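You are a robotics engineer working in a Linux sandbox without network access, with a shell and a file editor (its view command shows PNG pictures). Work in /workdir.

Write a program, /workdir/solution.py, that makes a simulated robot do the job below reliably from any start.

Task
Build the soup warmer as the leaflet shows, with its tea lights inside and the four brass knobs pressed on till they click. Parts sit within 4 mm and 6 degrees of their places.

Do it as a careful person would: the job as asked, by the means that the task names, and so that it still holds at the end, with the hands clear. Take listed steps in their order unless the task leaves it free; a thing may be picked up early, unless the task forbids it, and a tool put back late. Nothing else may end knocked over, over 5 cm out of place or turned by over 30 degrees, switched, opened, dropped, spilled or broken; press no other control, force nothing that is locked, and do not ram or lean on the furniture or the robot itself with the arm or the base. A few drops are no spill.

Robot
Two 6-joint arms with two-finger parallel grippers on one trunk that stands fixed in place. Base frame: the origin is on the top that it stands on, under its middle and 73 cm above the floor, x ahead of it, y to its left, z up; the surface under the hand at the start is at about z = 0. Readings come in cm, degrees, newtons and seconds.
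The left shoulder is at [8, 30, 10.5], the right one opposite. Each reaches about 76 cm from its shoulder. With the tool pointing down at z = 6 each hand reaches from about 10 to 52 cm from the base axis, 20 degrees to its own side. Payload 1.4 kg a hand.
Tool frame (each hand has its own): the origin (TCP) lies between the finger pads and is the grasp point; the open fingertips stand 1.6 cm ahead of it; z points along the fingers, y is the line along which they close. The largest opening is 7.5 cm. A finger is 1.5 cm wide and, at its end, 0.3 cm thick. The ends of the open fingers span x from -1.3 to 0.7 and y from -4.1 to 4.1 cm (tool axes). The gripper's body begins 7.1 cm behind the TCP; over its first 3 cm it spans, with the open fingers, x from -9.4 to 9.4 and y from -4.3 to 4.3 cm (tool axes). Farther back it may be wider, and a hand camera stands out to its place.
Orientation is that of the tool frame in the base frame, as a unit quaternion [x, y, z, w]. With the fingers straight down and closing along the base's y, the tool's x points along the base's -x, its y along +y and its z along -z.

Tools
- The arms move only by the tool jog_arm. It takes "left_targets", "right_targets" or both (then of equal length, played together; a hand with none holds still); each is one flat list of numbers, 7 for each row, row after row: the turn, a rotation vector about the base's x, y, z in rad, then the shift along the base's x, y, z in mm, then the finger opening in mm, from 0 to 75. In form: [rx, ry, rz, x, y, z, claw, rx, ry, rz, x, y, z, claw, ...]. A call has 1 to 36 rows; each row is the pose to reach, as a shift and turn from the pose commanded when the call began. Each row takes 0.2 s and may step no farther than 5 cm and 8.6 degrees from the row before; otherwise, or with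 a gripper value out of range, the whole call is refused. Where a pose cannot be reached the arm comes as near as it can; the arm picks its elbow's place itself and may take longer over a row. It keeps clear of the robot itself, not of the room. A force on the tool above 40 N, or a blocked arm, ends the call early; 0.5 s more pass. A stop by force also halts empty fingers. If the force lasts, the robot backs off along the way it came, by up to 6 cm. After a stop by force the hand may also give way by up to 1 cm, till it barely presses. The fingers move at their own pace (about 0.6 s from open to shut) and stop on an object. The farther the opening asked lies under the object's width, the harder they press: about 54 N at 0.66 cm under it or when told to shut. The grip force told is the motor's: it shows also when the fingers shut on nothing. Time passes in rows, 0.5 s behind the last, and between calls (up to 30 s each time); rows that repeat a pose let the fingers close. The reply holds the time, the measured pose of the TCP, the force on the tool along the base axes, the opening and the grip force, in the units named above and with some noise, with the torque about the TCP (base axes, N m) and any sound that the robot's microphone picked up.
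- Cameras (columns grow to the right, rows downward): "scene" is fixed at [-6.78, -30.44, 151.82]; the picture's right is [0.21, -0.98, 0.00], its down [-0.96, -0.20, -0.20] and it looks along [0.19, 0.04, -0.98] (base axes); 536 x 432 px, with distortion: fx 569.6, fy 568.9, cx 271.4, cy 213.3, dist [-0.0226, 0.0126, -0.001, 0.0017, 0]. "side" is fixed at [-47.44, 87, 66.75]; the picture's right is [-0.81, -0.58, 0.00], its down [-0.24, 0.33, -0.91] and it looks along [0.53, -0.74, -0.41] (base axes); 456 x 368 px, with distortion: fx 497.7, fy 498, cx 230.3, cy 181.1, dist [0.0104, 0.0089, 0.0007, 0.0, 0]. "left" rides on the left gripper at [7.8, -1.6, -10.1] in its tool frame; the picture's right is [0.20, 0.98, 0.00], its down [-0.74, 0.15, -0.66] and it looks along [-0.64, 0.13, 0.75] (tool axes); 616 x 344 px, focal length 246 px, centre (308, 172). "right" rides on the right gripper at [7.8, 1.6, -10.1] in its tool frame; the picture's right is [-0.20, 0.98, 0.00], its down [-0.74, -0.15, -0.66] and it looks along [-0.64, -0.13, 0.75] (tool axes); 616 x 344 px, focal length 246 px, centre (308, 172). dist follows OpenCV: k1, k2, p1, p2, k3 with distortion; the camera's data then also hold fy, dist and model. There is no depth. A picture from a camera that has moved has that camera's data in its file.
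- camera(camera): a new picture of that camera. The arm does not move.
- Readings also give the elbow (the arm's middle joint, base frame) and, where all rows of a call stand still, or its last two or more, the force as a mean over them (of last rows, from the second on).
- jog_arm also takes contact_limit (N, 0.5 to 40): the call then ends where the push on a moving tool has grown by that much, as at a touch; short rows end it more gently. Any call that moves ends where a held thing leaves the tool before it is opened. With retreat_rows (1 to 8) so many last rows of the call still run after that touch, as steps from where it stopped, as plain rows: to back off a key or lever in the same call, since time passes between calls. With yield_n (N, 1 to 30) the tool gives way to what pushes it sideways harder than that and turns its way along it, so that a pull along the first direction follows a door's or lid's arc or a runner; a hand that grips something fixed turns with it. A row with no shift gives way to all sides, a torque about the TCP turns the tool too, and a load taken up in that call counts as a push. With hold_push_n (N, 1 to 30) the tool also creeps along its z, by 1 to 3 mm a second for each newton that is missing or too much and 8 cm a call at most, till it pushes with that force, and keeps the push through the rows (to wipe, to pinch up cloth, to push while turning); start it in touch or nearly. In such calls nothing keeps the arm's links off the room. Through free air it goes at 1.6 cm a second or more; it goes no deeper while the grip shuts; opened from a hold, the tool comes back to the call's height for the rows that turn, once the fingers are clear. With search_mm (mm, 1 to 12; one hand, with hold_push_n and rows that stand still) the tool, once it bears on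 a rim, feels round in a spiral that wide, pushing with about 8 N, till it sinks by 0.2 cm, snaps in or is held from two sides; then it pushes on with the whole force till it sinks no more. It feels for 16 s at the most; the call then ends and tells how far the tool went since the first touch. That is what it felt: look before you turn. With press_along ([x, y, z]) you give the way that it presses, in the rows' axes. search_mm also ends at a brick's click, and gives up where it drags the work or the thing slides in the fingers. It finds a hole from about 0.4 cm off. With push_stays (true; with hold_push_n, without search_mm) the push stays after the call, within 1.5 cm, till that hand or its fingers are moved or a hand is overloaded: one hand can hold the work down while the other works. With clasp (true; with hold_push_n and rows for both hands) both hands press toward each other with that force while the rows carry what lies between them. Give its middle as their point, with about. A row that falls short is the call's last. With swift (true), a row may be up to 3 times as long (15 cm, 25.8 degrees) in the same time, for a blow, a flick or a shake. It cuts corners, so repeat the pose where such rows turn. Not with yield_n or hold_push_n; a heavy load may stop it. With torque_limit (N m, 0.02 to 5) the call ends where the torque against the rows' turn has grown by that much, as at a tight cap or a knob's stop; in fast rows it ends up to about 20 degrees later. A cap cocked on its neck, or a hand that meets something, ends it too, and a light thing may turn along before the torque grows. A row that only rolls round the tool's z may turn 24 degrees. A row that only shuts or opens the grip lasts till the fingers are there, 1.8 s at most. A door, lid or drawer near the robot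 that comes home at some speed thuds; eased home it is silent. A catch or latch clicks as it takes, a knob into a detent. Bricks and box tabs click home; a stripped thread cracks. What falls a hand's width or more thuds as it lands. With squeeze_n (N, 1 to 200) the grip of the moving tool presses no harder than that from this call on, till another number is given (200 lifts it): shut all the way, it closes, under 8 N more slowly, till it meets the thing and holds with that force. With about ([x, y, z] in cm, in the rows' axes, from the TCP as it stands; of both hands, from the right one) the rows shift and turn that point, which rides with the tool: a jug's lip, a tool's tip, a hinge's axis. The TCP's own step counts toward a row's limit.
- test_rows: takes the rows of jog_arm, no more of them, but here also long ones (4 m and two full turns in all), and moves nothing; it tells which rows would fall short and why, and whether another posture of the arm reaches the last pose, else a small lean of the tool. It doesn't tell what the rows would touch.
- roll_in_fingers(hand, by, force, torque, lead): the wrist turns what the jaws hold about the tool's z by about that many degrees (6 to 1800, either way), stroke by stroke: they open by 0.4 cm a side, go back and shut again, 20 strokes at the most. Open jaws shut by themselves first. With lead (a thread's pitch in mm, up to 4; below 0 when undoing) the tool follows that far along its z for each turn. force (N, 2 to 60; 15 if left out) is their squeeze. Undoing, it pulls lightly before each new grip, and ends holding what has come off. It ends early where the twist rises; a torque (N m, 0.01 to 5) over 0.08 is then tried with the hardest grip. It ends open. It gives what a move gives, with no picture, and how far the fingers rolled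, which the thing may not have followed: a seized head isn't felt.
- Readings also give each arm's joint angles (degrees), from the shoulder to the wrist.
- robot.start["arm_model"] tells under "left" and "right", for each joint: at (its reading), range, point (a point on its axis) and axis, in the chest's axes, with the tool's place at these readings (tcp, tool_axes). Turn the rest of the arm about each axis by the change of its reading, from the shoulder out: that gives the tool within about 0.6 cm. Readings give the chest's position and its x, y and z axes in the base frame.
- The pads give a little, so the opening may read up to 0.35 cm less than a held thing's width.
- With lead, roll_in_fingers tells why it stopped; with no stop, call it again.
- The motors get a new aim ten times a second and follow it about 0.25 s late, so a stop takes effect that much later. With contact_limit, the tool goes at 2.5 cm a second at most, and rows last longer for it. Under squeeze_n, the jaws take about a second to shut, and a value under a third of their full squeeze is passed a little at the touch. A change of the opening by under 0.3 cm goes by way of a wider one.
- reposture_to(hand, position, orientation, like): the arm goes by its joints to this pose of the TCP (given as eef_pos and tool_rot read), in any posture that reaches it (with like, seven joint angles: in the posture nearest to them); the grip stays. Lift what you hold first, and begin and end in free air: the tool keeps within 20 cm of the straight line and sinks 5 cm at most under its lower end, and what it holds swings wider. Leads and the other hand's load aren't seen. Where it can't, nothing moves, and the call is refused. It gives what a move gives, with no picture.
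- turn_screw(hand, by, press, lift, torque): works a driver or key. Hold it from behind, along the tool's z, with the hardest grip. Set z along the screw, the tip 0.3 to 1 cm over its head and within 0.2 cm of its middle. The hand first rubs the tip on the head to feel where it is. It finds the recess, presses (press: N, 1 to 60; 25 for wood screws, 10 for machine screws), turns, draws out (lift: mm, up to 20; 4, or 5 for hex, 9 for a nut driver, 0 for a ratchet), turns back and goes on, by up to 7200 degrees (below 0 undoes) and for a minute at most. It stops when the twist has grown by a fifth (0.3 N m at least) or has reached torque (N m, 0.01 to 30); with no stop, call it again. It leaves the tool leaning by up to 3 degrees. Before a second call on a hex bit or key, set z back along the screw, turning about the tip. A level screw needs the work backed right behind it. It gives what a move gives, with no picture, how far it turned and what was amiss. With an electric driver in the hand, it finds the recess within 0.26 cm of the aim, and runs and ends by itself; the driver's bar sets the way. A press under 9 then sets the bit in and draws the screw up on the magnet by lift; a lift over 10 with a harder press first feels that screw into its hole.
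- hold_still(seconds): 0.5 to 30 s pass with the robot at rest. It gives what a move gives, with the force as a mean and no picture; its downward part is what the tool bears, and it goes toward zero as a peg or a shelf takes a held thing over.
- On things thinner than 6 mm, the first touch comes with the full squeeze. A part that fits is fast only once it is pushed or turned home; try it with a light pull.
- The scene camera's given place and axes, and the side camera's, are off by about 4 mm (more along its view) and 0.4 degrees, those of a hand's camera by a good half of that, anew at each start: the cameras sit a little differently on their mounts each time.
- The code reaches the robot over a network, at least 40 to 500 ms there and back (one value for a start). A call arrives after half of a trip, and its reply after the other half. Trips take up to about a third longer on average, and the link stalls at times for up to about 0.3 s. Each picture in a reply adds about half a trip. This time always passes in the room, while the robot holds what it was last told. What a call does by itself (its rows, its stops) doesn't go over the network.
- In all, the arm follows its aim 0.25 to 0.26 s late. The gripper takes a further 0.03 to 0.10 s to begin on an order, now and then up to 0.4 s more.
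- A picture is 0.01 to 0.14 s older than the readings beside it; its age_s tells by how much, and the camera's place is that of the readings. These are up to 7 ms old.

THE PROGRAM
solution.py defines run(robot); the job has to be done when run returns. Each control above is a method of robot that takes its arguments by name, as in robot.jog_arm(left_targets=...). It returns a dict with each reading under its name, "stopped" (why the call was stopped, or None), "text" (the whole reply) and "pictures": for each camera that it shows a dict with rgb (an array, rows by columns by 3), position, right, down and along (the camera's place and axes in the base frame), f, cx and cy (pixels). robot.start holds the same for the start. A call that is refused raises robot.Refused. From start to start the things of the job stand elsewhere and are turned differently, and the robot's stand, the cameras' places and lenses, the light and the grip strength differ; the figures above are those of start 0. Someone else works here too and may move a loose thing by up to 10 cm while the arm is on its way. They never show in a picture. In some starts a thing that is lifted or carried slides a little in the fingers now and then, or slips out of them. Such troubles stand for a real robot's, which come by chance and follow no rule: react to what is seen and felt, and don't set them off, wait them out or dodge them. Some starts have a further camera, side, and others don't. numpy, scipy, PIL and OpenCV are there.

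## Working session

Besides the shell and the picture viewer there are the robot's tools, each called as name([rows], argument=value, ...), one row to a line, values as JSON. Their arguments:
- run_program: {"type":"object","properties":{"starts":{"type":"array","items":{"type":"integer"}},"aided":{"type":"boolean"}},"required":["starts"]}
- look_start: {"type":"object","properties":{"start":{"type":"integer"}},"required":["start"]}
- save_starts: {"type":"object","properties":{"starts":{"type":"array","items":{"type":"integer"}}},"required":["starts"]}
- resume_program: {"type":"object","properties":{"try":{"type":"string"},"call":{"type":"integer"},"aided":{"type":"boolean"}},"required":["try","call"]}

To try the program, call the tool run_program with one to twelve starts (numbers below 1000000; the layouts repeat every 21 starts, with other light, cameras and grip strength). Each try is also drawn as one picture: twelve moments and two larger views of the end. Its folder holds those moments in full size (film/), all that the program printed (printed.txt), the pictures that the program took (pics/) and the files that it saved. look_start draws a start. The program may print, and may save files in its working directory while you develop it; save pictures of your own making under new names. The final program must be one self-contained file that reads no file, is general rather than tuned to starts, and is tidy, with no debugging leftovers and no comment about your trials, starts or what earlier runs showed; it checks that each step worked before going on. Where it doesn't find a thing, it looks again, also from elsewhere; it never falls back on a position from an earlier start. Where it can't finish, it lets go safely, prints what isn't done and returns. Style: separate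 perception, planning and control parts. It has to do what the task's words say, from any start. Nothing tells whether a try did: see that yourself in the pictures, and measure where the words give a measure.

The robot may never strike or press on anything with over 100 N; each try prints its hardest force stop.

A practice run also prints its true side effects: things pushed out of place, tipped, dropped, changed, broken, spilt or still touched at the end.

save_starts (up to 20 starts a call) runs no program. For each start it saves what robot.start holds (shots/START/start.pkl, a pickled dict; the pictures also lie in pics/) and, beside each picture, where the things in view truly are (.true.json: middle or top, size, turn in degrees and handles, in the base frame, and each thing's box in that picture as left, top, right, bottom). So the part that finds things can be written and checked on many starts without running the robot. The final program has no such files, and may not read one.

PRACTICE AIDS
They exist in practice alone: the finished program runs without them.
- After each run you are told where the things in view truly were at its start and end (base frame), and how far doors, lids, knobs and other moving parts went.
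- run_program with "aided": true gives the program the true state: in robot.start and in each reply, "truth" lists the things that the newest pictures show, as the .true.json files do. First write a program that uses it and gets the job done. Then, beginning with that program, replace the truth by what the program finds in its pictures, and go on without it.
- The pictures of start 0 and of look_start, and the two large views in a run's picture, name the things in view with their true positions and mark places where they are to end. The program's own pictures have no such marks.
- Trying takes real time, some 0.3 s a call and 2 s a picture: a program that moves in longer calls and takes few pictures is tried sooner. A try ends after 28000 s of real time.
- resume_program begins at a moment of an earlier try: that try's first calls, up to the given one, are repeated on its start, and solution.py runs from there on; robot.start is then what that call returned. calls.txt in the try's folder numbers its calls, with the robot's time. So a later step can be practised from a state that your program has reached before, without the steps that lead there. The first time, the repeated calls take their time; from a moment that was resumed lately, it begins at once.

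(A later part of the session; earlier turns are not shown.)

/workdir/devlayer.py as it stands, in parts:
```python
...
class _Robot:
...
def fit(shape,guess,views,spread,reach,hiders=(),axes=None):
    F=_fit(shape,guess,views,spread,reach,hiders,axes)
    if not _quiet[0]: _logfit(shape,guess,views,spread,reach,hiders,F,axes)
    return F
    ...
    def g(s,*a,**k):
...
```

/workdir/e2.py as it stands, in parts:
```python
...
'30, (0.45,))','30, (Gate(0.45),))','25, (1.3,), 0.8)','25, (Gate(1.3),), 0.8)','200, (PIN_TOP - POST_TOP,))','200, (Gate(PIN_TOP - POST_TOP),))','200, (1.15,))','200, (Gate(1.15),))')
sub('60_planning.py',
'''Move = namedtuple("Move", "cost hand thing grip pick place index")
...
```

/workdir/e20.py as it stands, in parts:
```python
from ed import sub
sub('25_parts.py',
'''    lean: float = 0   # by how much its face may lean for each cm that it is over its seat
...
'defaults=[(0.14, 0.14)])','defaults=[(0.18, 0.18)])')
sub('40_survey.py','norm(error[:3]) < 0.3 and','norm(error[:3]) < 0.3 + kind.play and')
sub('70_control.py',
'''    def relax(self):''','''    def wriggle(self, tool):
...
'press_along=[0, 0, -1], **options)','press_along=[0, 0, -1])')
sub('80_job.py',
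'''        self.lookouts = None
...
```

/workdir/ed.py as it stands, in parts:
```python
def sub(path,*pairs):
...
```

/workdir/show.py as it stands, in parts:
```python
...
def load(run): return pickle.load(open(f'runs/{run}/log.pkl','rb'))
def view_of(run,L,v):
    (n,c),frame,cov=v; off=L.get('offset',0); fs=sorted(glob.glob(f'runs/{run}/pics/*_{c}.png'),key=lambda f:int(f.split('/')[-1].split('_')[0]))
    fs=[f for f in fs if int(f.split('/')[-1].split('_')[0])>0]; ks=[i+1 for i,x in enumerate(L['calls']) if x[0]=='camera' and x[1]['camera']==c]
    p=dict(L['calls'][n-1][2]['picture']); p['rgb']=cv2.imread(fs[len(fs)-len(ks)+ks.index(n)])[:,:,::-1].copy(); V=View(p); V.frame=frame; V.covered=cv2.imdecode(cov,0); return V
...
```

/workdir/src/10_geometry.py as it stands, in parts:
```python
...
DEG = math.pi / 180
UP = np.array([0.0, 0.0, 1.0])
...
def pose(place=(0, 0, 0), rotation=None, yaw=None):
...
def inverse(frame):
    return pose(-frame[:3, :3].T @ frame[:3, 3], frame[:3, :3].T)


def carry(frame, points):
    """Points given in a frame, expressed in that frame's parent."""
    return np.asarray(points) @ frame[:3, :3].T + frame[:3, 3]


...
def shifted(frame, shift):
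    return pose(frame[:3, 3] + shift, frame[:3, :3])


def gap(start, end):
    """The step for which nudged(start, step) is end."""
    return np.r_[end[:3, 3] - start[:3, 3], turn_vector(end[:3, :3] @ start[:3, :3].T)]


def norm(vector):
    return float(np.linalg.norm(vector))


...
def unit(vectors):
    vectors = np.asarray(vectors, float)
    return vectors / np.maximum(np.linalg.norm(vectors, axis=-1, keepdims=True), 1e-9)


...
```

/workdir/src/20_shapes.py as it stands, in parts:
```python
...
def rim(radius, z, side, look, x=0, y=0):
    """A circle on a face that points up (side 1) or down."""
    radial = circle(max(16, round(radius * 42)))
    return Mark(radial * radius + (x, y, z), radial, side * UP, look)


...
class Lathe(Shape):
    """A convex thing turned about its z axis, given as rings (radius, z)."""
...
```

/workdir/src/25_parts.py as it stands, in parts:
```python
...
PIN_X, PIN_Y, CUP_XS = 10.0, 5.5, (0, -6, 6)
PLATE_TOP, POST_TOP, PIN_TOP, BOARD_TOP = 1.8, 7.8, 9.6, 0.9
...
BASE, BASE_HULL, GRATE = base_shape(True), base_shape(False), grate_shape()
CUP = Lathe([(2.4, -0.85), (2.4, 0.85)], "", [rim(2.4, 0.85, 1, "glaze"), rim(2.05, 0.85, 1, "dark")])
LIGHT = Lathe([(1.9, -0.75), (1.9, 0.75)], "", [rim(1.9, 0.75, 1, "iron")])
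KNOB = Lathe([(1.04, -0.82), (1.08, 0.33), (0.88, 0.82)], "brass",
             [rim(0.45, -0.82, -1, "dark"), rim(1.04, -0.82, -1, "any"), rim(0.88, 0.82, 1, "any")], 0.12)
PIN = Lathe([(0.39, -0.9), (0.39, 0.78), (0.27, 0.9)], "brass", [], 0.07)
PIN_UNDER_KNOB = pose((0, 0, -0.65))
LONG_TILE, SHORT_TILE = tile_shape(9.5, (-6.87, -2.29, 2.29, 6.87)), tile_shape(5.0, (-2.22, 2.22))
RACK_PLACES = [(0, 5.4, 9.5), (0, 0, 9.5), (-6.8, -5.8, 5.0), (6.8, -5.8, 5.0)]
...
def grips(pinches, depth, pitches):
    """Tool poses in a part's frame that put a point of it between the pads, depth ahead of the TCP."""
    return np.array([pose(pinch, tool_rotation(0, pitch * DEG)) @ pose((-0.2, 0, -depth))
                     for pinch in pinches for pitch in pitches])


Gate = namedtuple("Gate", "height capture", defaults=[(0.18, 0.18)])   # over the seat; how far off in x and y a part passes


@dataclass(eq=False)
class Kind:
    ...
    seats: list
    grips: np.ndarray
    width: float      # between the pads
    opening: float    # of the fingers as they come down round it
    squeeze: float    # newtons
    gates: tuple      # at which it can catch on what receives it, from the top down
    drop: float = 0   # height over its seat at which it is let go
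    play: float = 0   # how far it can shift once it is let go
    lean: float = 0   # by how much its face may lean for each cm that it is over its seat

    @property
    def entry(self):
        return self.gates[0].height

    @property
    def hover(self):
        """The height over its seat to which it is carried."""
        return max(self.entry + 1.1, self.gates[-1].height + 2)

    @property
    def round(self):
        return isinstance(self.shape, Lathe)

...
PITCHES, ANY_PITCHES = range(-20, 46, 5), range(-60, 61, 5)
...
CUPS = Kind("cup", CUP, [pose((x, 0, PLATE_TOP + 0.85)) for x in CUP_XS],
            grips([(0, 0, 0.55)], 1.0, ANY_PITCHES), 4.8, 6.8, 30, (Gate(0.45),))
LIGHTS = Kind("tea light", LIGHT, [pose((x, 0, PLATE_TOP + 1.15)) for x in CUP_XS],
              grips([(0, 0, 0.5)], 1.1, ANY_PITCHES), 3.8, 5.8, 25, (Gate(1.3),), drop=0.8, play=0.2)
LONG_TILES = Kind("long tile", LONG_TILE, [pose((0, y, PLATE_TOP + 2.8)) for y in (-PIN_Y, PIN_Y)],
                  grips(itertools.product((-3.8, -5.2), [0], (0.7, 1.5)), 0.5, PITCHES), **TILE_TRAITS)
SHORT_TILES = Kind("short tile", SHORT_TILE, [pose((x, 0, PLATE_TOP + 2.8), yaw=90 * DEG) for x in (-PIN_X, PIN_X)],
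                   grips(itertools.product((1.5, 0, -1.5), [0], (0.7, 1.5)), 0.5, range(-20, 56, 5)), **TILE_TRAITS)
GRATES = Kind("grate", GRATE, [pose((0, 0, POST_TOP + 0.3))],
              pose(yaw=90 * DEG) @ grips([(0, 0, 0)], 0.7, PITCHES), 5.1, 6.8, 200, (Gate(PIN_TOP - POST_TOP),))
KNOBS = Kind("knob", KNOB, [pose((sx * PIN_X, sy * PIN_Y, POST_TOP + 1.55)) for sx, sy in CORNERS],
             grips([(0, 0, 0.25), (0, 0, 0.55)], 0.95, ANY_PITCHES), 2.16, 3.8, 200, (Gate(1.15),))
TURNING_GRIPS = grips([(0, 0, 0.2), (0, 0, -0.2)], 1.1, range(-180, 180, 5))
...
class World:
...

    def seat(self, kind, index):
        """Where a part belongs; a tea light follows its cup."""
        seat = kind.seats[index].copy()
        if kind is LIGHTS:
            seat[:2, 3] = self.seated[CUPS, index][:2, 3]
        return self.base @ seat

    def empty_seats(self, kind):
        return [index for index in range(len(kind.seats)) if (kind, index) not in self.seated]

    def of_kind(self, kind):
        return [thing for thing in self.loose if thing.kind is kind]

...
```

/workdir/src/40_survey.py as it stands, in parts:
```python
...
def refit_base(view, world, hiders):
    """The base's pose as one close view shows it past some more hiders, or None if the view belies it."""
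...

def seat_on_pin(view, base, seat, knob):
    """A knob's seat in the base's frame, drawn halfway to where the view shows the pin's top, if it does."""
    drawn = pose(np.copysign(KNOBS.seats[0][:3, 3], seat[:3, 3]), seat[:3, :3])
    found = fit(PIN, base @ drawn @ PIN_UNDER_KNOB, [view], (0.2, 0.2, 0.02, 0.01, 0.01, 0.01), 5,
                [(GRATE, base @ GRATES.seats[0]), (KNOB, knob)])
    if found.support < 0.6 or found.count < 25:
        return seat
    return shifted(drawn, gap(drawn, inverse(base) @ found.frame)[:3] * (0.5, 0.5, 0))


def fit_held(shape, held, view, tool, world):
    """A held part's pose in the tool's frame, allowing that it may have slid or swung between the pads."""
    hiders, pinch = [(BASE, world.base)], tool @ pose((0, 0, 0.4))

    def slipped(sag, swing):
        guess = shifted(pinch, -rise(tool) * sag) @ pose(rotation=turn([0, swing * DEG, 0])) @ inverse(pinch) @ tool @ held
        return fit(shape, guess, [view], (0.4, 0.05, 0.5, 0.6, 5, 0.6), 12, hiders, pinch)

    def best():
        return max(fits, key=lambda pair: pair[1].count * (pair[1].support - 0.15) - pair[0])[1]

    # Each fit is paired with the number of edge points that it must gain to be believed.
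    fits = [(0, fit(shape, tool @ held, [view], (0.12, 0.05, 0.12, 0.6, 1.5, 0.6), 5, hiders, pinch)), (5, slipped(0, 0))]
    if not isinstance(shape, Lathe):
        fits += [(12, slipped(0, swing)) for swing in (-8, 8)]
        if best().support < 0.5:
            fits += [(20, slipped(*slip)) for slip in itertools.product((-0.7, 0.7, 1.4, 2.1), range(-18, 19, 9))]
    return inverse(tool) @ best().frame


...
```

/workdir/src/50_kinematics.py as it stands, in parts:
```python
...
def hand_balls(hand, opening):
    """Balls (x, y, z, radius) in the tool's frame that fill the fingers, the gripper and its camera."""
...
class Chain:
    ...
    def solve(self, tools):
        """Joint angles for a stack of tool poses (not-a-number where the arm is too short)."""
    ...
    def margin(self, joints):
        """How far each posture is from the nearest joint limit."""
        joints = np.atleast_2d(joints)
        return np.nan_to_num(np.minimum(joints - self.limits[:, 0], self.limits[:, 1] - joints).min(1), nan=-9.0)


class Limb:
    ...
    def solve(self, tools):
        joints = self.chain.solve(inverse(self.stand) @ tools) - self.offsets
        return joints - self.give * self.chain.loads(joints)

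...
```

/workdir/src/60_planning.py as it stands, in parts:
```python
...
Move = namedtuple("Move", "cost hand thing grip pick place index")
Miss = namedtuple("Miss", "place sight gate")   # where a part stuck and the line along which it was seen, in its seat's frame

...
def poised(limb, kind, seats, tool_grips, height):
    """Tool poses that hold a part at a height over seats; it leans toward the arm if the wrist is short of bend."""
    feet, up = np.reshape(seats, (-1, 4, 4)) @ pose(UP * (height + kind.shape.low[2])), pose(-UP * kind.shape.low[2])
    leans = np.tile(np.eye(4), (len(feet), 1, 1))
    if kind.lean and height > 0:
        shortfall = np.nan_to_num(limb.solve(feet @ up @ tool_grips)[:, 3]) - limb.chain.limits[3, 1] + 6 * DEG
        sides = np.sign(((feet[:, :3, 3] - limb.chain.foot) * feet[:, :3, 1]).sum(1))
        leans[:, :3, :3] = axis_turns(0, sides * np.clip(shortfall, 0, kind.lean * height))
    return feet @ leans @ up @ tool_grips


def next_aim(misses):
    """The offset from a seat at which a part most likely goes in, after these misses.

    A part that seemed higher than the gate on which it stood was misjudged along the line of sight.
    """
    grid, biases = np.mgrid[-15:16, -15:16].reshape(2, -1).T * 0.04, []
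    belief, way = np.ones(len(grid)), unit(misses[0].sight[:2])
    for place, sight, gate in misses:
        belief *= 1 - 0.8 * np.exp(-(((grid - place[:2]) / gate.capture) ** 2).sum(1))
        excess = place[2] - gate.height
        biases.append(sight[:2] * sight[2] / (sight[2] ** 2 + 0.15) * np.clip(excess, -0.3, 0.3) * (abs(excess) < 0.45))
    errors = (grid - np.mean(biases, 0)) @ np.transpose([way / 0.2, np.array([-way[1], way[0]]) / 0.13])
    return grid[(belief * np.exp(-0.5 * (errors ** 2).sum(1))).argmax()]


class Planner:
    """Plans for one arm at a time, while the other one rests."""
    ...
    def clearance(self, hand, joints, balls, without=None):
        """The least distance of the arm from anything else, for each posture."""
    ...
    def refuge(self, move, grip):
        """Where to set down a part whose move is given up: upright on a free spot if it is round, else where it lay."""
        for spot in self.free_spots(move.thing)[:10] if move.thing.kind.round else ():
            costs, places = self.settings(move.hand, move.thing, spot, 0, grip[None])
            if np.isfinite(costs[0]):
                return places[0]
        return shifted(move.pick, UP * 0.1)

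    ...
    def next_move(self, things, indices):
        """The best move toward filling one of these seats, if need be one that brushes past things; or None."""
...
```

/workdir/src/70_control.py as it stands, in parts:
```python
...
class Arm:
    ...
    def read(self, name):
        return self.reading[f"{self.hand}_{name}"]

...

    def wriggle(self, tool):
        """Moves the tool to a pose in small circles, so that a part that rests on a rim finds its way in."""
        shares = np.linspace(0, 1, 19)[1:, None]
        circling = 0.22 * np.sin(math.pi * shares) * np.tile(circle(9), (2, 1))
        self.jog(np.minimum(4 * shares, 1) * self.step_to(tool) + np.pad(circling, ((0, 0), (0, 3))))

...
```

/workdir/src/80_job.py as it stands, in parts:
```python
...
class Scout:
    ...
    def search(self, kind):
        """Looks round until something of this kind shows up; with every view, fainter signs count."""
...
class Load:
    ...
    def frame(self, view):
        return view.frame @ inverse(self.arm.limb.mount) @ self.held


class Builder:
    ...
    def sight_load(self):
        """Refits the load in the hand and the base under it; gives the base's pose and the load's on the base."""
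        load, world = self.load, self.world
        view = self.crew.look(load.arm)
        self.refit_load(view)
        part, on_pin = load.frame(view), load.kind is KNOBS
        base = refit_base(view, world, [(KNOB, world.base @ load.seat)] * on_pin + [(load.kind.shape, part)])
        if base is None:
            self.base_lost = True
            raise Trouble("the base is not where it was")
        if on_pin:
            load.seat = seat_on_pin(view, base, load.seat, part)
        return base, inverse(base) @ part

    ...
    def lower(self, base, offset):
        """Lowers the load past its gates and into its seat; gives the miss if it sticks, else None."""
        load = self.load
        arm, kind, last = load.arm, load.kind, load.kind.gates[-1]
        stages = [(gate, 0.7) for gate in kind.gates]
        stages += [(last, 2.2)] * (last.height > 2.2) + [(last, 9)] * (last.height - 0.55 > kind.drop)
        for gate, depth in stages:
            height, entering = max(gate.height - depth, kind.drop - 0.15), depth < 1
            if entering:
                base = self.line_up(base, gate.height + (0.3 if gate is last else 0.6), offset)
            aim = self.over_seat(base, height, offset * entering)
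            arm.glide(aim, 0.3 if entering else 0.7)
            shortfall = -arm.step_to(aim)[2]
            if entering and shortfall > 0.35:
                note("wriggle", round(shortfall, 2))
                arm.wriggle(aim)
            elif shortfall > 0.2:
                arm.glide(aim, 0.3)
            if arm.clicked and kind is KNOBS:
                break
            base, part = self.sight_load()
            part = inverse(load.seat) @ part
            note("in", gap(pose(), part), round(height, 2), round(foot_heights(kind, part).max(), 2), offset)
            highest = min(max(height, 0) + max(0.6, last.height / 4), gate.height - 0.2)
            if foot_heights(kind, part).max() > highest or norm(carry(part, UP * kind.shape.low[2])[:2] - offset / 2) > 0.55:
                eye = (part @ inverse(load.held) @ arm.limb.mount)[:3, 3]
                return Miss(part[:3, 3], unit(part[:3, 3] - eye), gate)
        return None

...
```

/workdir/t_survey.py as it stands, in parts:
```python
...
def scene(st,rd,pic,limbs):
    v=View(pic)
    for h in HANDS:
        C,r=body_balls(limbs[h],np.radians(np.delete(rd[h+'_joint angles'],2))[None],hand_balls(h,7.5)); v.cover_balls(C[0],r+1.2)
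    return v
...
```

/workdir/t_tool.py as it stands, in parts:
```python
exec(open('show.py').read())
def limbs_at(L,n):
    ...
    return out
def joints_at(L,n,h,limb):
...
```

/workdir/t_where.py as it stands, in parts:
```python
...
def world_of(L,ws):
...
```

```bash
cd /workdir; cat > t_wr.py <<'E'
import sys,glob,re,collections
S=collections.defaultdict(lambda:[0,0,0,0])
for p in sorted(glob.glob(f'runs/{sys.argv[1]}*/trace.txt')):
    kind=None; w=None
    for l in open(p):
        m=re.search(r'\] pick \w+ ([a-z ]+)\[',l)
        if m: kind=m[1]
        m=re.search(r'\. wriggle ([\d.]+)',l)
        if m: w=float(m[1])
        m=re.search(r'\. in \[.*?\] (\S+) (\S+)',l)
        if m:
            h,f=float(m[1]),float(m[2]); gate={'cup':.45,'tea light':1.3,'grate':1.8,'knob':1.15}.get(kind,7.7 if h>6.5 else 6)
            if abs(h-max(gate-.7,{'tea light':.65}.get(kind,-.15)))<.02:
                ok=f<gate-.2; S[kind,gate][(0 if w is None else 2)+(not ok)]+=1
            w=None
for k,v in S.items(): print(k,'plain ok/miss',v[:2],'wriggle ok/miss',v[2:])
E
python3 t_wr.py 026; cat t_k2.py | head -20; sed -n 1,30p show.py
```

```text
('cup', 0.45) plain ok/miss [25, 0] wriggle ok/miss [11, 10]
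('tea light', 1.3) plain ok/miss [27, 0] wriggle ok/miss [7, 12]
('long tile', 7.7) plain ok/miss [22, 0] wriggle ok/miss [2, 2]
('long tile', 6) plain ok/miss [19, 0] wriggle ok/miss [3, 2]
('short tile', 7.7) plain ok/miss [22, 0] wriggle ok/miss [2, 25]
('short tile', 6) plain ok/miss [20, 0] wriggle ok/miss [2, 2]
('grate', 1.8) plain ok/miss [9, 0] wriggle ok/miss [2, 2]
('knob', 1.15) plain ok/miss [38, 0] wriggle ok/miss [5, 15]
exec(open('t_kn.py').read().split("if sys.argv[0].endswith('t_kn")[0])
L,out=rows(sys.argv[1]); a,b=int(sys.argv[2]),int(sys.argv[3]); R={r[0]:r for r in out}
for n in range(a,b+1):
    c,k,e=L['calls'][n-1]
    if c=='camera' and n in R:
        r=R[n]; pin=np.r_[np.sign(r[3][:2])*(10,5.5),9.35]; T=[t for t in e['truth'] if 'knob' in t['name']]; t=max(T,key=lambda t:t['centre'][2])
        print(n,'   CAM seen',((r[3]-pin)*10).round(1),'true',((r[4]-pin)*10).round(1),'tilt',t['tilt'])
    elif c=='jog_arm':
        h='left' if 'left_targets' in k else 'right'; r=np.reshape(k[h+'_targets'],(-1,7)); print(n,len(r),r[-1,3:6].round(1),'pos',(np.array(e[h+'_eef_pos'])*10).round(1),'F',e[h+'_force'])
# show.py run fitnumbers... [r=radius] [c=cols] [s=scale]
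exec(open('/workdir/dev.py').read())
def load(run): return pickle.load(open(f'runs/{run}/log.pkl','rb'))
def view_of(run,L,v):
    (n,c),frame,cov=v; off=L.get('offset',0); fs=sorted(glob.glob(f'runs/{run}/pics/*_{c}.png'),key=lambda f:int(f.split('/')[-1].split('_')[0]))
    fs=[f for f in fs if int(f.split('/')[-1].split('_')[0])>0]; ks=[i+1 for i,x in enumerate(L['calls']) if x[0]=='camera' and x[1]['camera']==c]
    p=dict(L['calls'][n-1][2]['picture']); p['rgb']=cv2.imread(fs[len(fs)-len(ks)+ks.index(n)])[:,:,::-1].copy(); V=View(p); V.frame=frame; V.covered=cv2.imdecode(cov,0); return V
def parts(run,L,i):
    f=L['fits'][i]; return f,globals()[f['shape']],[view_of(run,L,v) for v in f['views']],[(globals()[a],b) for a,b in f['hiders']]
if __name__=='__main__' and sys.argv[0].endswith('show.py'):
    o=dict(a.split('=') for a in sys.argv[1:] if '=' in a); ims=[]; r=int(o.get('r',60)); sc=float(o.get('s',2.5))
    for a in [a for a in sys.argv[1:] if '=' not in a]:
        if 'start' in a: run=a; L=load(run); continue
        f,S,V,H=parts(run,L,int(a)); F=f['F'][0]
        for v in V: ims.append(label(draw(v,[(S,F)] if 'raw' not in o else [],around(v,F[:3,3],r) if r else None,sc,float(o.get('g',.8)),H),f"{a} {f['shape']} {f['F'][1]:.2f}"))
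    sheet(ims,int(o.get('c',4)))
```

```bash
cd /workdir; export OMP_NUM_THREADS=1; cat t_where.py | head -12; grep -E "^\[(372|401|427|454|459|487) " runs/026_start31/trace.txt | grep LONG | cut -c1-140 | head -12; grep -n "def restore\|def rebuild\|states" *.py | head
```

```text
exec(open('t_tool.py').read())
def world_of(L,ws):
    chest=np.array(L['start']['chest position']); w=World([Chain(L['start']['arm_model'][h],chest).foot for h in HANDS])
    w.base,w.middle,w.boards=ws['base'],ws['middle'],ws['boards']; w.fixtures=[(globals()[a],b) for a,b in ws['fixtures']]
    w.loose=[Thing(globals()[k],f,e,l) for k,f,e,l in ws['loose']]; w.seated={(globals()[k],i):f for k,i,f in ws['seated']}; return w
if sys.argv[0].endswith('t_where.py'):
  run=sys.argv[1]; L=load(run); kind=globals()[sys.argv[2]]; p=np.array([float(sys.argv[3]),float(sys.argv[4]),1.5]); a,b=int(sys.argv[5]),int(sys.argv[6]); ims=[]
  near=np.linalg.norm((MAP-p)[...,:2],axis=-1)<1.5
  for n,pv,trust,ws,T in L['chart']:
    if not a<=n<=b: continue
    v=view_of(run,L,pv); u=v.project(p[None])[0]
    if not (0<u[0]<v.covered.shape[1] and 0<u[1]<v.covered.shape[0]): continue
[372 501s]    f230 LONG_TILE sup 0.84 n66 d1.5 at [ 41.81 -12.64   6.77] T1 moved [ 0.6 -1.4 -0.2  0.4 -0.1 -0.2]
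[372 501s]    f231 LONG_TILE sup 0.85 n65 d2.8 at [ 41.79 -12.75   7.  ] T1 moved [ 0.4 -2.5  2.1  1.1 -0.2 -0.2]
[372 501s]    f232 LONG_TILE sup 0.83 n66 d2.8 at [ 41.79 -12.7    7.03] T1 moved [ 0.1 -2.8 -4.7 -5.6 -0.   0. ]
[372 501s]    f233 LONG_TILE sup 0.85 n66 d2.7 at [ 41.8  -12.8    6.91] T2 moved [ 0.7 -1.2  8.2  7.7 -0.4 -0.5]
[401 534s]    f239 LONG_TILE sup 0.85 n62 d1.6 at [ 41.72 -12.56   6.98] T1 moved [ 0.5 -0.2  0.7  0.4 -0.1 -0.2]
[401 534s]    f240 LONG_TILE sup 0.84 n63 d2.9 at [ 41.7  -12.65   7.14] T1 moved [ 0.3 -1.1  2.3  0.7 -0.2 -0.2]
[401 534s]    f241 LONG_TILE sup 0.83 n63 d2.9 at [ 41.7  -12.52   7.23] T3 moved [ 0.2 -0.4 -3.9 -4.4 -0.2  0.1]
[401 534s]    f242 LONG_TILE sup 0.85 n62 d2.6 at [ 41.71 -12.66   7.04] T2 moved [ 0.7  0.5  8.2  7.7 -0.5 -0.4]
[427 564s]    f248 LONG_TILE sup 0.83 n66 d1.5 at [ 41.82 -12.6    6.77] T2 moved [ 0.4 -0.2  0.5  0.3  0.   0. ]
[427 564s]    f249 LONG_TILE sup 0.82 n65 d2.9 at [ 41.81 -12.7    6.94] T2 moved [ 0.2 -1.2  2.2  0.5  0.  -0.1]
[427 564s]    f250 LONG_TILE sup 0.82 n66 d2.8 at [ 41.8  -12.59   7.01] T2 moved [-0.1 -1.  -4.3 -5.2  0.1  0.3]
[427 564s]    f251 LONG_TILE sup 0.88 n64 d2.6 at [ 41.81 -12.74   6.87] T2 moved [ 0.6  0.4  8.5  7.2 -0.3 -0.4]
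devlayer.py:5:_L={'calls':[],'fits':[],'notes':[],'states':[]}; _quiet=[0]; _job=[None]; _out=open('trace.txt','w',buffering=1)
devlayer.py:69:        if n in('advance','travel'): _L['states'].append((len(_L['calls']),n,_ws(w),{h:l.values for h,l in j.crew.limbs.items()},dict(j.planner.rests),(a[0].hand,a[0].joints,a[1],a[2]) if n=='travel' else _KN[id(a[0])]))
solution.py:2147:_L={'calls':[],'fits':[],'notes':[],'states':[]}; _quiet=[0]; _job=[None]; _out=open('trace.txt','w',buffering=1)
solution.py:2211:        if n in('advance','travel'): _L['states'].append((len(_L['calls']),n,_ws(w),{h:l.values for h,l in j.crew.limbs.items()},dict(j.planner.rests),(a[0].hand,a[0].joints,a[1],a[2]) if n=='travel' else _KN[id(a[0])]))
t_b1.py:3:    st=[s for s in L['states'] if s[0]<=f['n']][-1][2]
t_exam.py:15:            _,S,V,H=parts(run,L,i); F=fit_round(Thing(KK[f['shape']],f['guess']),V,W(H,[s for s in L['states'] if s[0]<=f['n']][-1][2]))
t_exam2.py:14:            _,S,V,H=parts(run,L,i); F=fit_round(Thing(KK[f['shape']],f['guess']),V,W(H,[s for s in L['states'] if s[0]<=f['n']][-1][2]))
t_tile.py:4:    L=load(run); f,S,V,H=parts(run,L,i); w=[s for s in L['states'] if s[0]<=f['n']][-1][2]
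t_tool.py:3:    st=[s for s in L['states'] if s[0]<=n][-1]; chest=np.array(L['start']['chest position']); out={}
t_why.py:3:    st=[s for s in L['states'] if s[0]<=n][-1]; w=world_of(L,st[2]); P=Planner(limbs_at(L,n),w); P.rests=st[4]; return w,P
```

```bash
cd /workdir; export OMP_NUM_THREADS=1; sed -i 's/Thing(globals()\[k\],f,e,l)/Thing(globals()[k],f,e if isinstance(e,dict) else {e:l} if e else {})/' t_where.py; cat > t_y1.py <<'E'
exec(open('t_where.py').read().split("if sys.argv[0].endswith('t_where")[0])
L=load('026_start31'); n=361
st=[s for s in L['states'] if s[0]<=n][-1]; w=world_of(L,st[2]); P=Planner(limbs_at(L,n),w); P.rests=st[4]
m=P.next_move(w.of_kind(LONG_TILES),[1]); print(m.cost,P.daring); limb=P.limbs[m.hand]
def rep(grip):
    for h in (0,LONG_TILES.entry/2,LONG_TILES.hover):
        j=limb.solve(poised(limb,LONG_TILES,m.place,grip,h)); print(round(h,1),(j/DEG).round(1),(limb.chain.margin(j)/DEG).round(1),P.clearance(m.hand,j,hand_balls(m.hand,1.3)).round(2))
rep(m.grip); print(np.degrees(limb.chain.limits).T)
for i in (230,239):
    f=L['fits'][i]; held=inverse(f['views'][0][1]@inverse(limb.mount))@f['F'][0]; g=gap(inverse(m.grip),held); print(g[:3],g[3:]/DEG); rep(inverse(held))
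E
python3 t_y1.py
```

```text
3.2715495122267595 0
0 [[ 61.8  41.8  62.   56.5  79.2 -26.9]] [31.5] [1.85]
3.9 [[ 61.7  42.9  51.3  66.1  79.2 -26.9]] [21.9] [3.]
8.8 [[ 63.5  44.   38.   76.   83.8 -27. ]] [12.] [3.]
[[-148.  -88.    2.  -88.    2. -118.]
 [ 173.  118.  175.   88.  178.  118.]]
[ 0.11 -0.07 -0.05] [ 0.15 -0.41  0.11]
0 [[ 62.   42.6  60.4  57.7  79.3 -26.9]] [30.3] [2.]
3.9 [[ 61.9  43.9  49.3  67.5  79.3 -27. ]] [20.5] [3.]
8.8 [[ 61.8   nan   nan   nan   nan -27.1]] [-515.7] [nan]
[-0.08 -0.05 -0.22] [ 0.14 -0.46  0.11]
0 [[ 61.9  42.4  61.3  57.1  79.3 -27. ]] [30.9] [1.8]
3.9 [[ 61.8  43.5  50.6  66.7  79.3 -27.1]] [21.3] [3.]
8.8 [[ 61.7   nan   nan   nan   nan -27.1]] [-515.7] [nan]
```

```bash
cd /workdir; export OMP_NUM_THREADS=1; cat > t_cup.py <<'E'
exec(open('show.py').read().split("if __name__")[0])
A=[]
for run in sorted(r[5:] for r in glob.glob(f'runs/{sys.argv[1]}*')):
    L=load(run); G=[]
    for i,f in enumerate(L['fits']):
        if f['shape']!='BASE' or not f['hiders'] or f['hiders'][-1][0]!='LIGHT' or L['fits'][i-1]['shape']!='LIGHT' or L['fits'][i-1]['axes'] is None or L['fits'][i-1]['n']!=f['n']: continue
        T=L['calls'][f['n']-1][2].get('truth',[]); b=[t for t in T if t['name']=='warmer base']; k=[t for t in T if 'light' in t['name']]; c=[t for t in T if 'cup' in t['name']]
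        if not b or not k or not c: continue
        B=f['F'][0]; K=f['hiders'][-1][1]; Bt=pose(b[0]['centre'][:2]+[0],yaw=b[0]['yaw']*DEG); Bt=min(Bt@GRATES.spins,key=lambda F:norm(gap(B,F)[3:]))
        seen=(inverse(B)@K)[:3,3]; near=lambda k:min((carry(inverse(Bt),np.array(t['centre'])) for t in k),key=lambda p:norm(p-seen)); true=(near(k)-near(c))[:2]
        if norm(true)>2: continue
        seat=min(CUPS.seats,key=lambda s:norm(s[:2,3]-seen[:2])); V=view_of(run,L,f['views'][0])
        F=fit(CUP,B@seat,[V],(.2,.2,.02,.01,.01,.01),5,[(BASE,B),(LIGHT,K)]); cup=(inverse(B)@F.frame)[:2,3]
        u=unit((seen-carry(inverse(B),V.eye))[:2]); R=np.array([u,[-u[1],u[0]]])
        r=np.r_[f['n'],R@(seen[:2]-seat[:2,3]-true)*10,R@(seen[:2]-cup-true)*10,F.support,F.count,R@(cup-seat[:2,3])*10]
        if G and r[0]-G[-1][-1][0]<22: G[-1].append(r)
        else: G.append([r])
    for g in G: m=np.mean(g,0); A.append(m); print(run[4:],int(g[0][0]),len(g),'old',m[1:3].round(1),'new',m[3:5].round(1),'sd',np.std(g,0)[3:5].round(1),'sup %.2f min %.2f n%d'%(m[5],np.min(g,0)[5],m[6]))
A=np.array(A); print(A.mean(0)[1:5],A.std(0)[1:5])
E
python3 t_cup.py 026 | tail -40
```

```text
start21 188 3 old [1.9 0. ] new [1.7 0.1] sd [0.3 0.4] sup 0.70 min 0.64 n93
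start21 226 3 old [1.5 0.3] new [0.7 0. ] sd [0.4 0.4] sup 0.80 min 0.72 n89
start21 299 6 old [0.9 0.7] new [1.3 0.6] sd [0.3 0.3] sup 0.86 min 0.83 n89
start22 218 3 old [-0.9 -0.1] new [ 0.4 -0. ] sd [0.3 0.5] sup 0.75 min 0.69 n93
start22 250 3 old [ 0.7 -0.8] new [1.3 0.1] sd [0.3 0.2] sup 0.71 min 0.60 n86
start22 283 3 old [0.8 0.9] new [1.7 0.1] sd [0.5 0.2] sup 0.73 min 0.67 n92
start24 189 3 old [-0.1  0.2] new [ 1.1 -0. ] sd [0.1 0.3] sup 0.73 min 0.67 n89
start24 220 3 old [0.3 0.8] new [1.  0.1] sd [0.3 0. ] sup 0.70 min 0.64 n86
start24 258 3 old [1.6 0.1] new [ 2.7 -0.6] sd [0.2 0.4] sup 0.67 min 0.60 n94
start26 195 3 old [2.4 0.2] new [1.5 0.1] sd [0.1 0.7] sup 0.80 min 0.66 n88
start26 229 6 old [ 1.  -0.6] new [1.2 0.5] sd [0.6 0.3] sup 0.86 min 0.68 n87
start26 315 3 old [ 3.4 -0.5] new [ 2.1 -0.2] sd [0.1 0.3] sup 0.75 min 0.63 n92
start27 194 3 old [ 1.7 -1.6] new [ 1.8 -0.5] sd [0.3 0.2] sup 0.68 min 0.61 n97
start27 225 3 old [0.7 1.3] new [1.3 0.5] sd [0.3 0. ] sup 0.72 min 0.66 n100
start27 273 3 old [-0.3 -0.6] new [0.4 0.4] sd [0.1 0.3] sup 0.82 min 0.75 n92
start28 220 3 old [ 2.1 -0. ] new [2.  0.7] sd [0.2 0.1] sup 0.62 min 0.59 n97
start28 265 3 old [ 1.1 -0.4] new [0.9 0.4] sd [0.  0.4] sup 0.70 min 0.62 n91
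start29 205 3 old [1.7 0.1] new [1.4 0.1] sd [0.2 0.3] sup 0.65 min 0.57 n93
start29 245 3 old [ 1.  -0.5] new [1.4 0.2] sd [0.3 0.2] sup 0.74 min 0.69 n100
start29 286 33 old [ 3.6 -0.4] new [2.4 0. ] sd [0.8 0.4] sup 0.76 min 0.41 n97
start29 479 3 old [ 1.9 -0.7] new [1.8 0.7] sd [0.6 0.2] sup 0.69 min 0.65 n93
start31 185 3 old [1.3 0.7] new [1.2 0.3] sd [0.1 0.4] sup 0.71 min 0.63 n94
start31 218 3 old [3.1 0. ] new [ 3.3 -0.4] sd [0.4 0. ] sup 0.74 min 0.68 n108
start31 255 3 old [1.1 0.8] new [0.2 0. ] sd [0.3 0.3] sup 0.69 min 0.54 n80
start35 319 3 old [1.9 1.2] new [ 1.9 -0. ] sd [0.3 0.1] sup 0.64 min 0.59 n92
start35 360 3 old [1.1 0.8] new [ 2. -0.] sd [0.1 0.6] sup 0.66 min 0.60 n96
start35 393 3 old [1.1 1.4] new [1.2 0.5] sd [0.3 0.2] sup 0.65 min 0.55 n93
start38 201 5 old [0.1 0.6] new [1.3 1.2] sd [1.1 1. ] sup 0.60 min 0.31 n83
start38 247 4 old [0.8 1.3] new [2.  0.5] sd [0.1 0.4] sup 0.75 min 0.72 n94
start38 327 3 old [ 1.1 -1.2] new [1.7 0.5] sd [0.  0.3] sup 0.69 min 0.66 n90
start39 192 3 old [-0.   1.2] new [0.7 0.4] sd [0.2 0.1] sup 0.69 min 0.63 n97
start39 223 3 old [0.5 0.4] new [ 1.7 -0.5] sd [0.3 0.2] sup 0.66 min 0.62 n93
start39 259 3 old [ 1.6 -1.9] new [ 2.1 -1. ] sd [0.2 0.1] sup 0.68 min 0.60 n90
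start40 190 3 old [ 2.3 -1.2] new [ 1.7 -0. ] sd [0.5 0.4] sup 0.69 min 0.63 n88
start40 225 3 old [ 1.9 -1.2] new [1.5 0.1] sd [0.2 0.3] sup 0.72 min 0.65 n89
start40 267 4 old [2.1 0.4] new [ 1.2 -0.2] sd [0.5 0.6] sup 0.70 min 0.66 n81
[1.31 0.04 1.5  0.14] [0.97 0.85 0.62 0.41]
```

```bash
cd /workdir; export OMP_NUM_THREADS=1; a=$(grep -E "^\[(218) " runs/026_start31/trace.txt | grep -o "f[0-9]* LIGHT" | head -1 | tr -dc 0-9); b=$(grep -E "^\[(218) " runs/026_start22/trace.txt | grep -o "f[0-9]* LIGHT" | head -1 | tr -dc 0-9); python3 show.py 026_start29 153 026_start31 $a 026_start22 $b r=55 s=4.5 c=3
```

```text
(no output)
```

View /workdir/v/a.png

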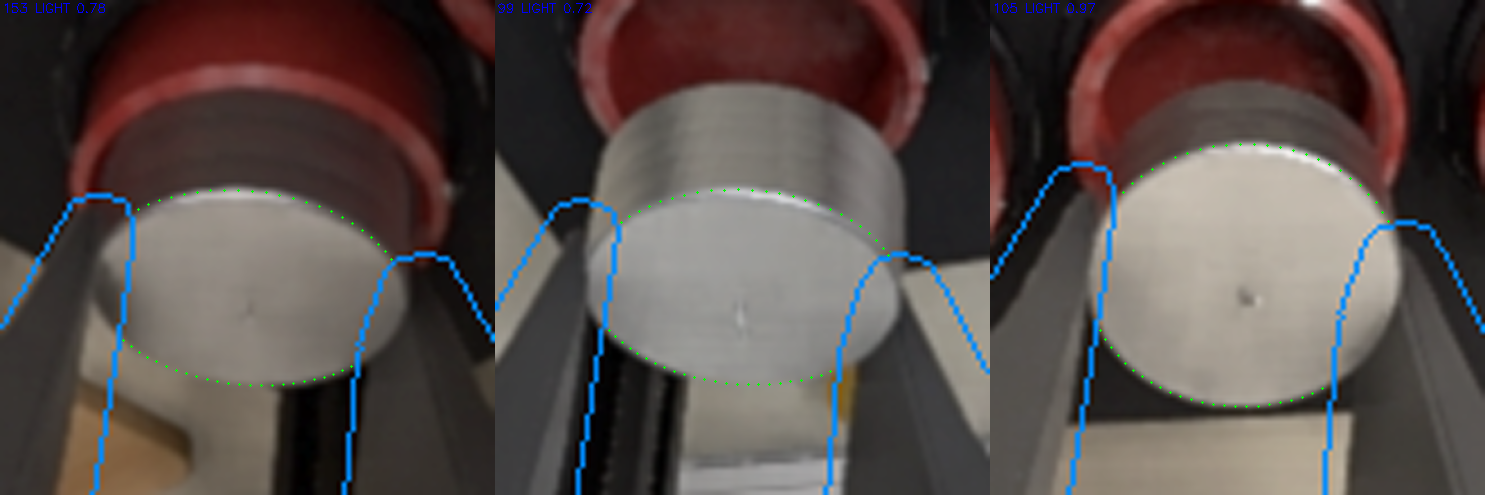

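```bash
cd /workdir; export OMP_NUM_THREADS=1; cat > t_cup2.py <<'E'
exec(open('show.py').read().split("if __name__")[0])
D=[]
for run in sorted(r[5:] for r in glob.glob(f'runs/{sys.argv[1]}*')):
    L=load(run); Fs=L['fits']; G=[]
    for i,f in enumerate(Fs):
        if f['shape']=='LIGHT' and f['axes'] is not None and f['reach']==5:
            V=view_of(run,L,f['views'][0]); rec=dict(n=f['n'],V=V,tool=f['axes']@pose((0,0,-.4)),guess=f['guess'],wb=f['hiders'][0][1],true=None)
            b=[g for g in Fs[i:i+6] if g['shape']=='BASE' and g['n']==f['n']]
            T=L['calls'][f['n']-1][2].get('truth',[]); tb=[t for t in T if t['name']=='warmer base']; k=[t for t in T if 'light' in t['name']]; c=[t for t in T if 'cup' in t['name']]
            if b and tb and k and c:
                B=max(b,key=lambda g:g['F'][1])['F'][0]; Bt=pose(tb[0]['centre'][:2]+[0],yaw=tb[0]['yaw']*DEG); Bt=min(Bt@GRATES.spins,key=lambda F:norm(gap(B,F)[3:]))
                seen=(inverse(B)@f['F'][0])[:3,3]; near=lambda k:min((carry(inverse(Bt),np.array(t['centre'])) for t in k),key=lambda p:norm(p-seen)); rec.update(true=near(k)-near(c),B=B)
            if G and f['n']-G[-1][-1]['n']<14: G[-1].append(rec)
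            else: G.append([rec])
    D+=[g[:5] for g in G if any(r['true'] is not None for r in g)]
class W: pass
def ev(S):
    A=[]
    for g in D:
        held=inverse(g[0]['tool'])@g[0]['guess']; E=[]
        for r in g:
            W.base=r['wb']; held=fit_held(S,held,r['V'],r['tool'],W)
            if r['true'] is not None:
                B=r['B']; K=r['tool']@held; seen=(inverse(B)@K)[:3,3]; seat=min(CUPS.seats,key=lambda s:norm(s[:2,3]-seen[:2]))
                F=fit(CUP,B@seat,[r['V']],(.2,.2,.02,.01,.01,.01),5,[(BASE,B),(LIGHT,K)]); cup=(inverse(B)@F.frame)[:3,3]
                u=unit((seen-carry(inverse(B),r['V'].eye))*(1,1,0)); E.append(np.array([u,np.cross(UP,u),UP])@(seen-cup-r['true'])*10)
        if E: A.append(E[min(1,len(E)-1)])
    return np.mean(A,0).round(2),np.std(A,0).round(2),len(A)
R=[(1.9,-.75),(1.9,.75)]; R2=[(1.84,-.75),(1.9,-.69),(1.9,.69),(1.84,.75)]
for name,S in [('now',LIGHT)]+[(f'{r} {z}',Lathe(R,"",[rim(r,z,1,'iron')])) for r,z in ((1.87,.75),(1.87,.72),(1.85,.73))]+[(f'sil {l}',Lathe(R2,l,[rim(1.87,.73,1,'iron')])) for l in ('iron','any')]: print(name,*ev(S))
E
python3 t_cup2.py 026
```

```text
now [1.5  0.08 0.09] [0.66 0.51 0.6 ] 36
1.87 0.75 [0.82 0.09 1.01] [0.7  0.5  0.78] 36
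1.87 0.72 [1.02 0.09 1.09] [0.85 0.51 0.87] 36
1.85 0.73 [0.37 0.09 1.89] [0.97 0.51 1.1 ] 36
sil iron [-2.08  0.11  4.33] [0.78 0.5  0.75] 36
sil any [-2.07  0.11  4.32] [0.79 0.5  0.75] 36
```

```bash
cd /workdir; export OMP_NUM_THREADS=1; python3 - <<'E'
import json,glob
for t in json.load(open(glob.glob('shots/0/pics/*scene.true.json')[0])) if 1 else ():
    if isinstance(t,dict) and ('light' in t['name'] or 'cup' in t['name']): print(t)
E
sed -i '/^R=\[/,$d' t_cup2.py; cat >> t_cup2.py <<'E'
for top in (.6,.7,.8,.9):
  for e in (.06,.12):
    R2=[(1.9-e,-.9),(1.9,e-.9),(1.9,top-e),(1.9-e,top)]
    print(top,e,'sil',*ev(Lathe(R2,'any',[rim(1.9-e/2,top-e/2,1,'iron')])))
E
python3 t_cup2.py 026
```

```text
0.6 0.06 sil [-2.03  0.11  5.87] [0.86 0.5  0.84] 36
0.6 0.12 sil [-3.12  0.13  7.43] [1.74 0.51 1.57] 36
0.7 0.06 sil [-0.95  0.11  3.75] [0.4  0.49 0.6 ] 36
0.7 0.12 sil [-2.16  0.1   5.45] [0.64 0.5  0.65] 36
0.8 0.06 sil [0.07 0.11 1.68] [0.46 0.49 0.57] 36
0.8 0.12 sil [-1.01  0.1   3.26] [0.37 0.49 0.62] 36
0.9 0.06 sil [0.54 0.14 0.02] [2.05 0.48 1.41] 36
0.9 0.12 sil [-0.06  0.13  1.28] [0.51 0.5  0.62] 36
```

```bash
cd /workdir; export OMP_NUM_THREADS=1; cat t_exam.py | head -20; sed -i '/^for top in/,$d' t_cup2.py; cat >> t_cup2.py <<'E'
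print([t for t in L['start']['truth'] if 'light' in t['name']][:1])
for e,r,z in ((.1,1.85,.87),(.1,1.87,.87),(.12,1.86,.86),(.12,1.84,.88),(.14,1.85,.85)):
    R2=[(1.9-e,-.9),(1.9,e-.9),(1.9,.9-e),(1.9-e,.9)]
    for l in ('','iron'): print(e,r,z,l,*ev(Lathe(R2,l,[rim(r,z,1,'iron')])))
E
python3 t_cup2.py 026
```

```text
exec(open('show.py').read())
TN={'CUP':'candle cup','LIGHT':'tea light','KNOB':'brass corner knob'}; KK={'CUP':CUPS,'LIGHT':LIGHTS,'KNOB':KNOBS}
class W:
    def __init__(s,H,w): s.H=H; s.boards=w['boards']; s.base=w['base']
    hiders=lambda s,t:s.H
    ground=World.ground
res=[]; seen={}
for run in sorted(r for p in sys.argv[1].split(',') for r in glob.glob(f'runs/{p}*')):
    run=run[5:]; L=load(run); nf=0
    for i,f in enumerate(L['fits']):
        if f['reach'] is None and f['shape']==sys.argv[2]:
            T=[t for c in L['calls'][max(0,f['n']-3):f['n']] for t in c[2].get('truth',[]) if t['name']==TN[f['shape']] and norm(np.array(t['centre'][:2])-f['guess'][:2,3])<2.6]
            key=(run,tuple(np.round(T[-1]['centre'])) if T else None); seen[key]=seen.get(key,0)+1
            if seen[key]>4: continue
            _,S,V,H=parts(run,L,i); F=fit_round(Thing(KK[f['shape']],f['guess']),V,W(H,[s for s in L['states'] if s[0]<=f['n']][-1][2]))
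            res.append((bool(T),round(float(F.support),2),F.count,round(tilt_of(F.frame)/DEG),T[-1]['tilt'] if T else None,run[:3]+'/'+run[9:],i))
print('true',[r[1:] for r in sorted(r for r in res if r[0])][:5],len([r for r in res if r[0]])); print('wrong tilt',[r[1:] for r in res if r[0] and abs(r[3]-r[4])>7]); print('false',[r[1:] for r in sorted((r for r in res if not r[0]),reverse=True)][:5])
[{'name': 'tea light', 'centre': [13.1, 46.3, 0.9], 'size': [3.8, 3.8, 1.7], 'yaw': -155.0, 'tilt': 0, 'foot_top_z': [0.0, 1.7]}]
0.1 1.85 0.87  [0.21 0.1  0.63] [0.62 0.51 0.79] 36
0.1 1.85 0.87 iron [0.37 0.13 0.56] [0.61 0.5  0.64] 36
0.1 1.87 0.87  [0.54 0.09 0.15] [0.72 0.51 0.78] 36
0.1 1.87 0.87 iron [0.46 0.13 0.43] [0.59 0.5  0.61] 36
0.12 1.86 0.86  [0.35 0.09 0.52] [0.59 0.5  0.77] 36
0.12 1.86 0.86 iron [0.09 0.12 0.97] [0.56 0.5  0.65] 36
0.12 1.84 0.88  [0.05 0.09 0.82] [0.91 0.53 1.03] 36
0.12 1.84 0.88 iron [0.01 0.13 0.97] [1.01 0.5  0.94] 36
0.14 1.85 0.85  [0.26 0.1  0.76] [0.63 0.51 0.76] 36
0.14 1.85 0.85 iron [-0.3   0.1   1.51] [0.8  0.48 0.84] 36
```

```bash
cd /workdir; export OMP_NUM_THREADS=1; python3 t_exam.py 026 LIGHT | cut -c1-400; python3 - <<'E'
from ed import sub
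sub('25_parts.py','LIGHT = Lathe([(1.9, -0.75), (1.9, 0.75)], "", [rim(1.9, 0.75, 1, "iron")])','LIGHT = Lathe([(1.9, -0.85), (1.9, 0.85)], "", [rim(1.855, 0.82, 1, "iron")])',
'PIN_UNDER_KNOB = pose((0, 0, -0.65))\n','',
'''a part passes
''','''a part passes
Socket = namedtuple("Socket", "shape depth trust")   # what takes a part, how far under its seat, and how much a sight of it counts
''',
'''that it is over its seat

''','''that it is over its seat
    socket: Socket = None

''',
'''[pose((x, 0, PLATE_TOP + 1.15)) for x in CUP_XS],
              grips([(0, 0, 0.5)], 1.1, ANY_PITCHES), 3.8, 5.8, 25, (Gate(1.3),), drop=0.8, play=0.2)''',
'''[pose((x, 0, PLATE_TOP + 1.25)) for x in CUP_XS],
              grips([(0, 0, 0.45)], 1.1, ANY_PITCHES), 3.8, 5.8, 25, (Gate(1.3),), drop=0.8, play=0.2, socket=Socket(CUP, 0.4, 1))''',
'2.16, 3.8, 200, (Gate(1.15),))','2.16, 3.8, 200, (Gate(1.15),), socket=Socket(PIN, 0.65, 0.5))',
('    def seat(self, kind, index):','    def empty_seats'),'''    def seat(self, kind, index):
        return self.base @ kind.seats[index]

''')
sub('40_survey.py',('def seat_on_pin','def fit_held'),'''def sighted_seat(view, world, base, kind, index, part):
    """The place of a seat in the base's frame, drawn toward where the view shows its socket past the part, or None."""
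    socket, seat = kind.socket, kind.seats[index]
    drawn = shifted(seat, -UP * socket.depth)
    hiders = [(other.shape, base @ frame) for (other, _), frame in world.seated.items() if not other.round]
    found = fit(socket.shape, base @ drawn, [view], (0.2, 0.2, 0.02, 0.01, 0.01, 0.01), 5, hiders + [(kind.shape, part)])
    if found.support < 0.55 or found.count < 25:
        return None
    return seat[:3, 3] + socket.trust * gap(drawn, inverse(base) @ found.frame)[:3] * (1, 1, 0)


''')
sub('60_planning.py','''"place sight gate")   # where a part stuck and the line along which it was seen, in its seat's frame''','''"aim place sight gate")   # where a part was aimed and stuck, and the line of sight, in its seat's frame''',
'[:, 3]) - limb.chain.limits[3, 1]','[:, 3], nan=math.pi) - limb.chain.limits[3, 1]',
'return shifted(move.pick, UP * 0.1)','return move.pick',
'''    for place, sight, gate in misses:
        belief *= 1 - 0.8 * np.exp(-(((grid - place[:2]) / gate.capture) ** 2).sum(1))
''','''    for aim, place, sight, gate in misses:
        aimed, stuck = (np.exp(-(((grid - tried) / gate.capture) ** 2).sum(1)) for tried in (aim, place[:2]))
        belief *= 1 - np.maximum(0.6 * aimed, 0.8 * stuck)
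''',
'(belief * np.exp(-0.5 * (errors ** 2).sum(1))).argmax()','(belief / (4 + (errors ** 2).sum(1)) ** 2).argmax()')
sub('70_control.py','def wriggle(self, tool):','def wriggle(self, tool, radius):','circling = 0.22 *','circling = radius *')
sub('80_job.py','''        part, on_pin = load.frame(view), load.kind is KNOBS
        base = refit_base(view, world, [(KNOB, world.base @ load.seat)] * on_pin + [(load.kind.shape, part)])''','''        part = load.frame(view)
        base = refit_base(view, world, [(KNOB, world.base @ load.seat)] * (load.kind is KNOBS) + [(load.kind.shape, part)])''',
'''        if on_pin:
            load.seat = seat_on_pin(view, base, load.seat, part)
''','''        place = sighted_seat(view, world, base, load.kind, load.move.index, part) if load.kind.socket else None
        if place is not None:
            load.seat = pose(place, load.seat[:3, :3])
''','arm.wriggle(aim)','arm.wriggle(aim, 0.4 if offset.any() else 0.25)','return Miss(part[:3, 3],','return Miss(offset, part[:3, 3],')
E
./mk.sh; python3 t_exam.py 026 LIGHT | cut -c1-400; cat > t_y2.py <<'E'
exec(open('dev.py').read())
for gate in (SHORT_TILES.gates[0],SHORT_TILES.gates[1],KNOBS.gates[0]):
    M=[];o=np.zeros(2);S=[]
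    for i in range(9): M.append(Miss(o,np.r_[o,gate.height],unit([1,0.1,-1]),gate)); o=next_aim(M); S.append(tuple((o*10).round(1).tolist()))
    print(S)
E
python3 t_y2.py
```

```text
true [(0.62, 160, 0, 0, '026/31', 95), (0.71, 160, 0, 0, '026/40', 122), (0.72, 160, 0, 0, '026/28', 136), (0.73, 160, 0, 0, '026/24', 85), (0.74, 160, 0, 0, '026/26', 134)] 48
wrong tilt []
false []
true [(0.63, 156, 0, 0, '026/31', 95), (0.73, 156, 0, 0, '026/40', 122), (0.75, 156, 0, 0, '026/26', 134), (0.75, 156, 0, 0, '026/28', 130), (0.75, 156, 0, 0, '026/28', 136)] 48
wrong tilt []
false []
[(-2.0, 0.0), (2.0, 0.0), (-4.0, -0.4), (4.0, 0.4), (-0.8, 0.0), (6.0, 0.4), (-6.0, -0.4), (1.2, 0.0), (-2.8, 0.0)]
[(0.0, -1.2), (0.0, 1.2), (-0.4, -2.4), (0.4, 2.4), (0.0, -0.4), (0.4, 3.6), (-0.4, -3.6), (0.0, 0.8), (-0.8, -4.8)]
[(-2.0, 0.0), (2.0, 0.0), (-0.4, -1.6), (0.4, 1.6), (-3.6, -0.8), (3.6, 0.8), (-2.0, 2.0), (2.0, -2.0), (-2.0, -2.4)]
```

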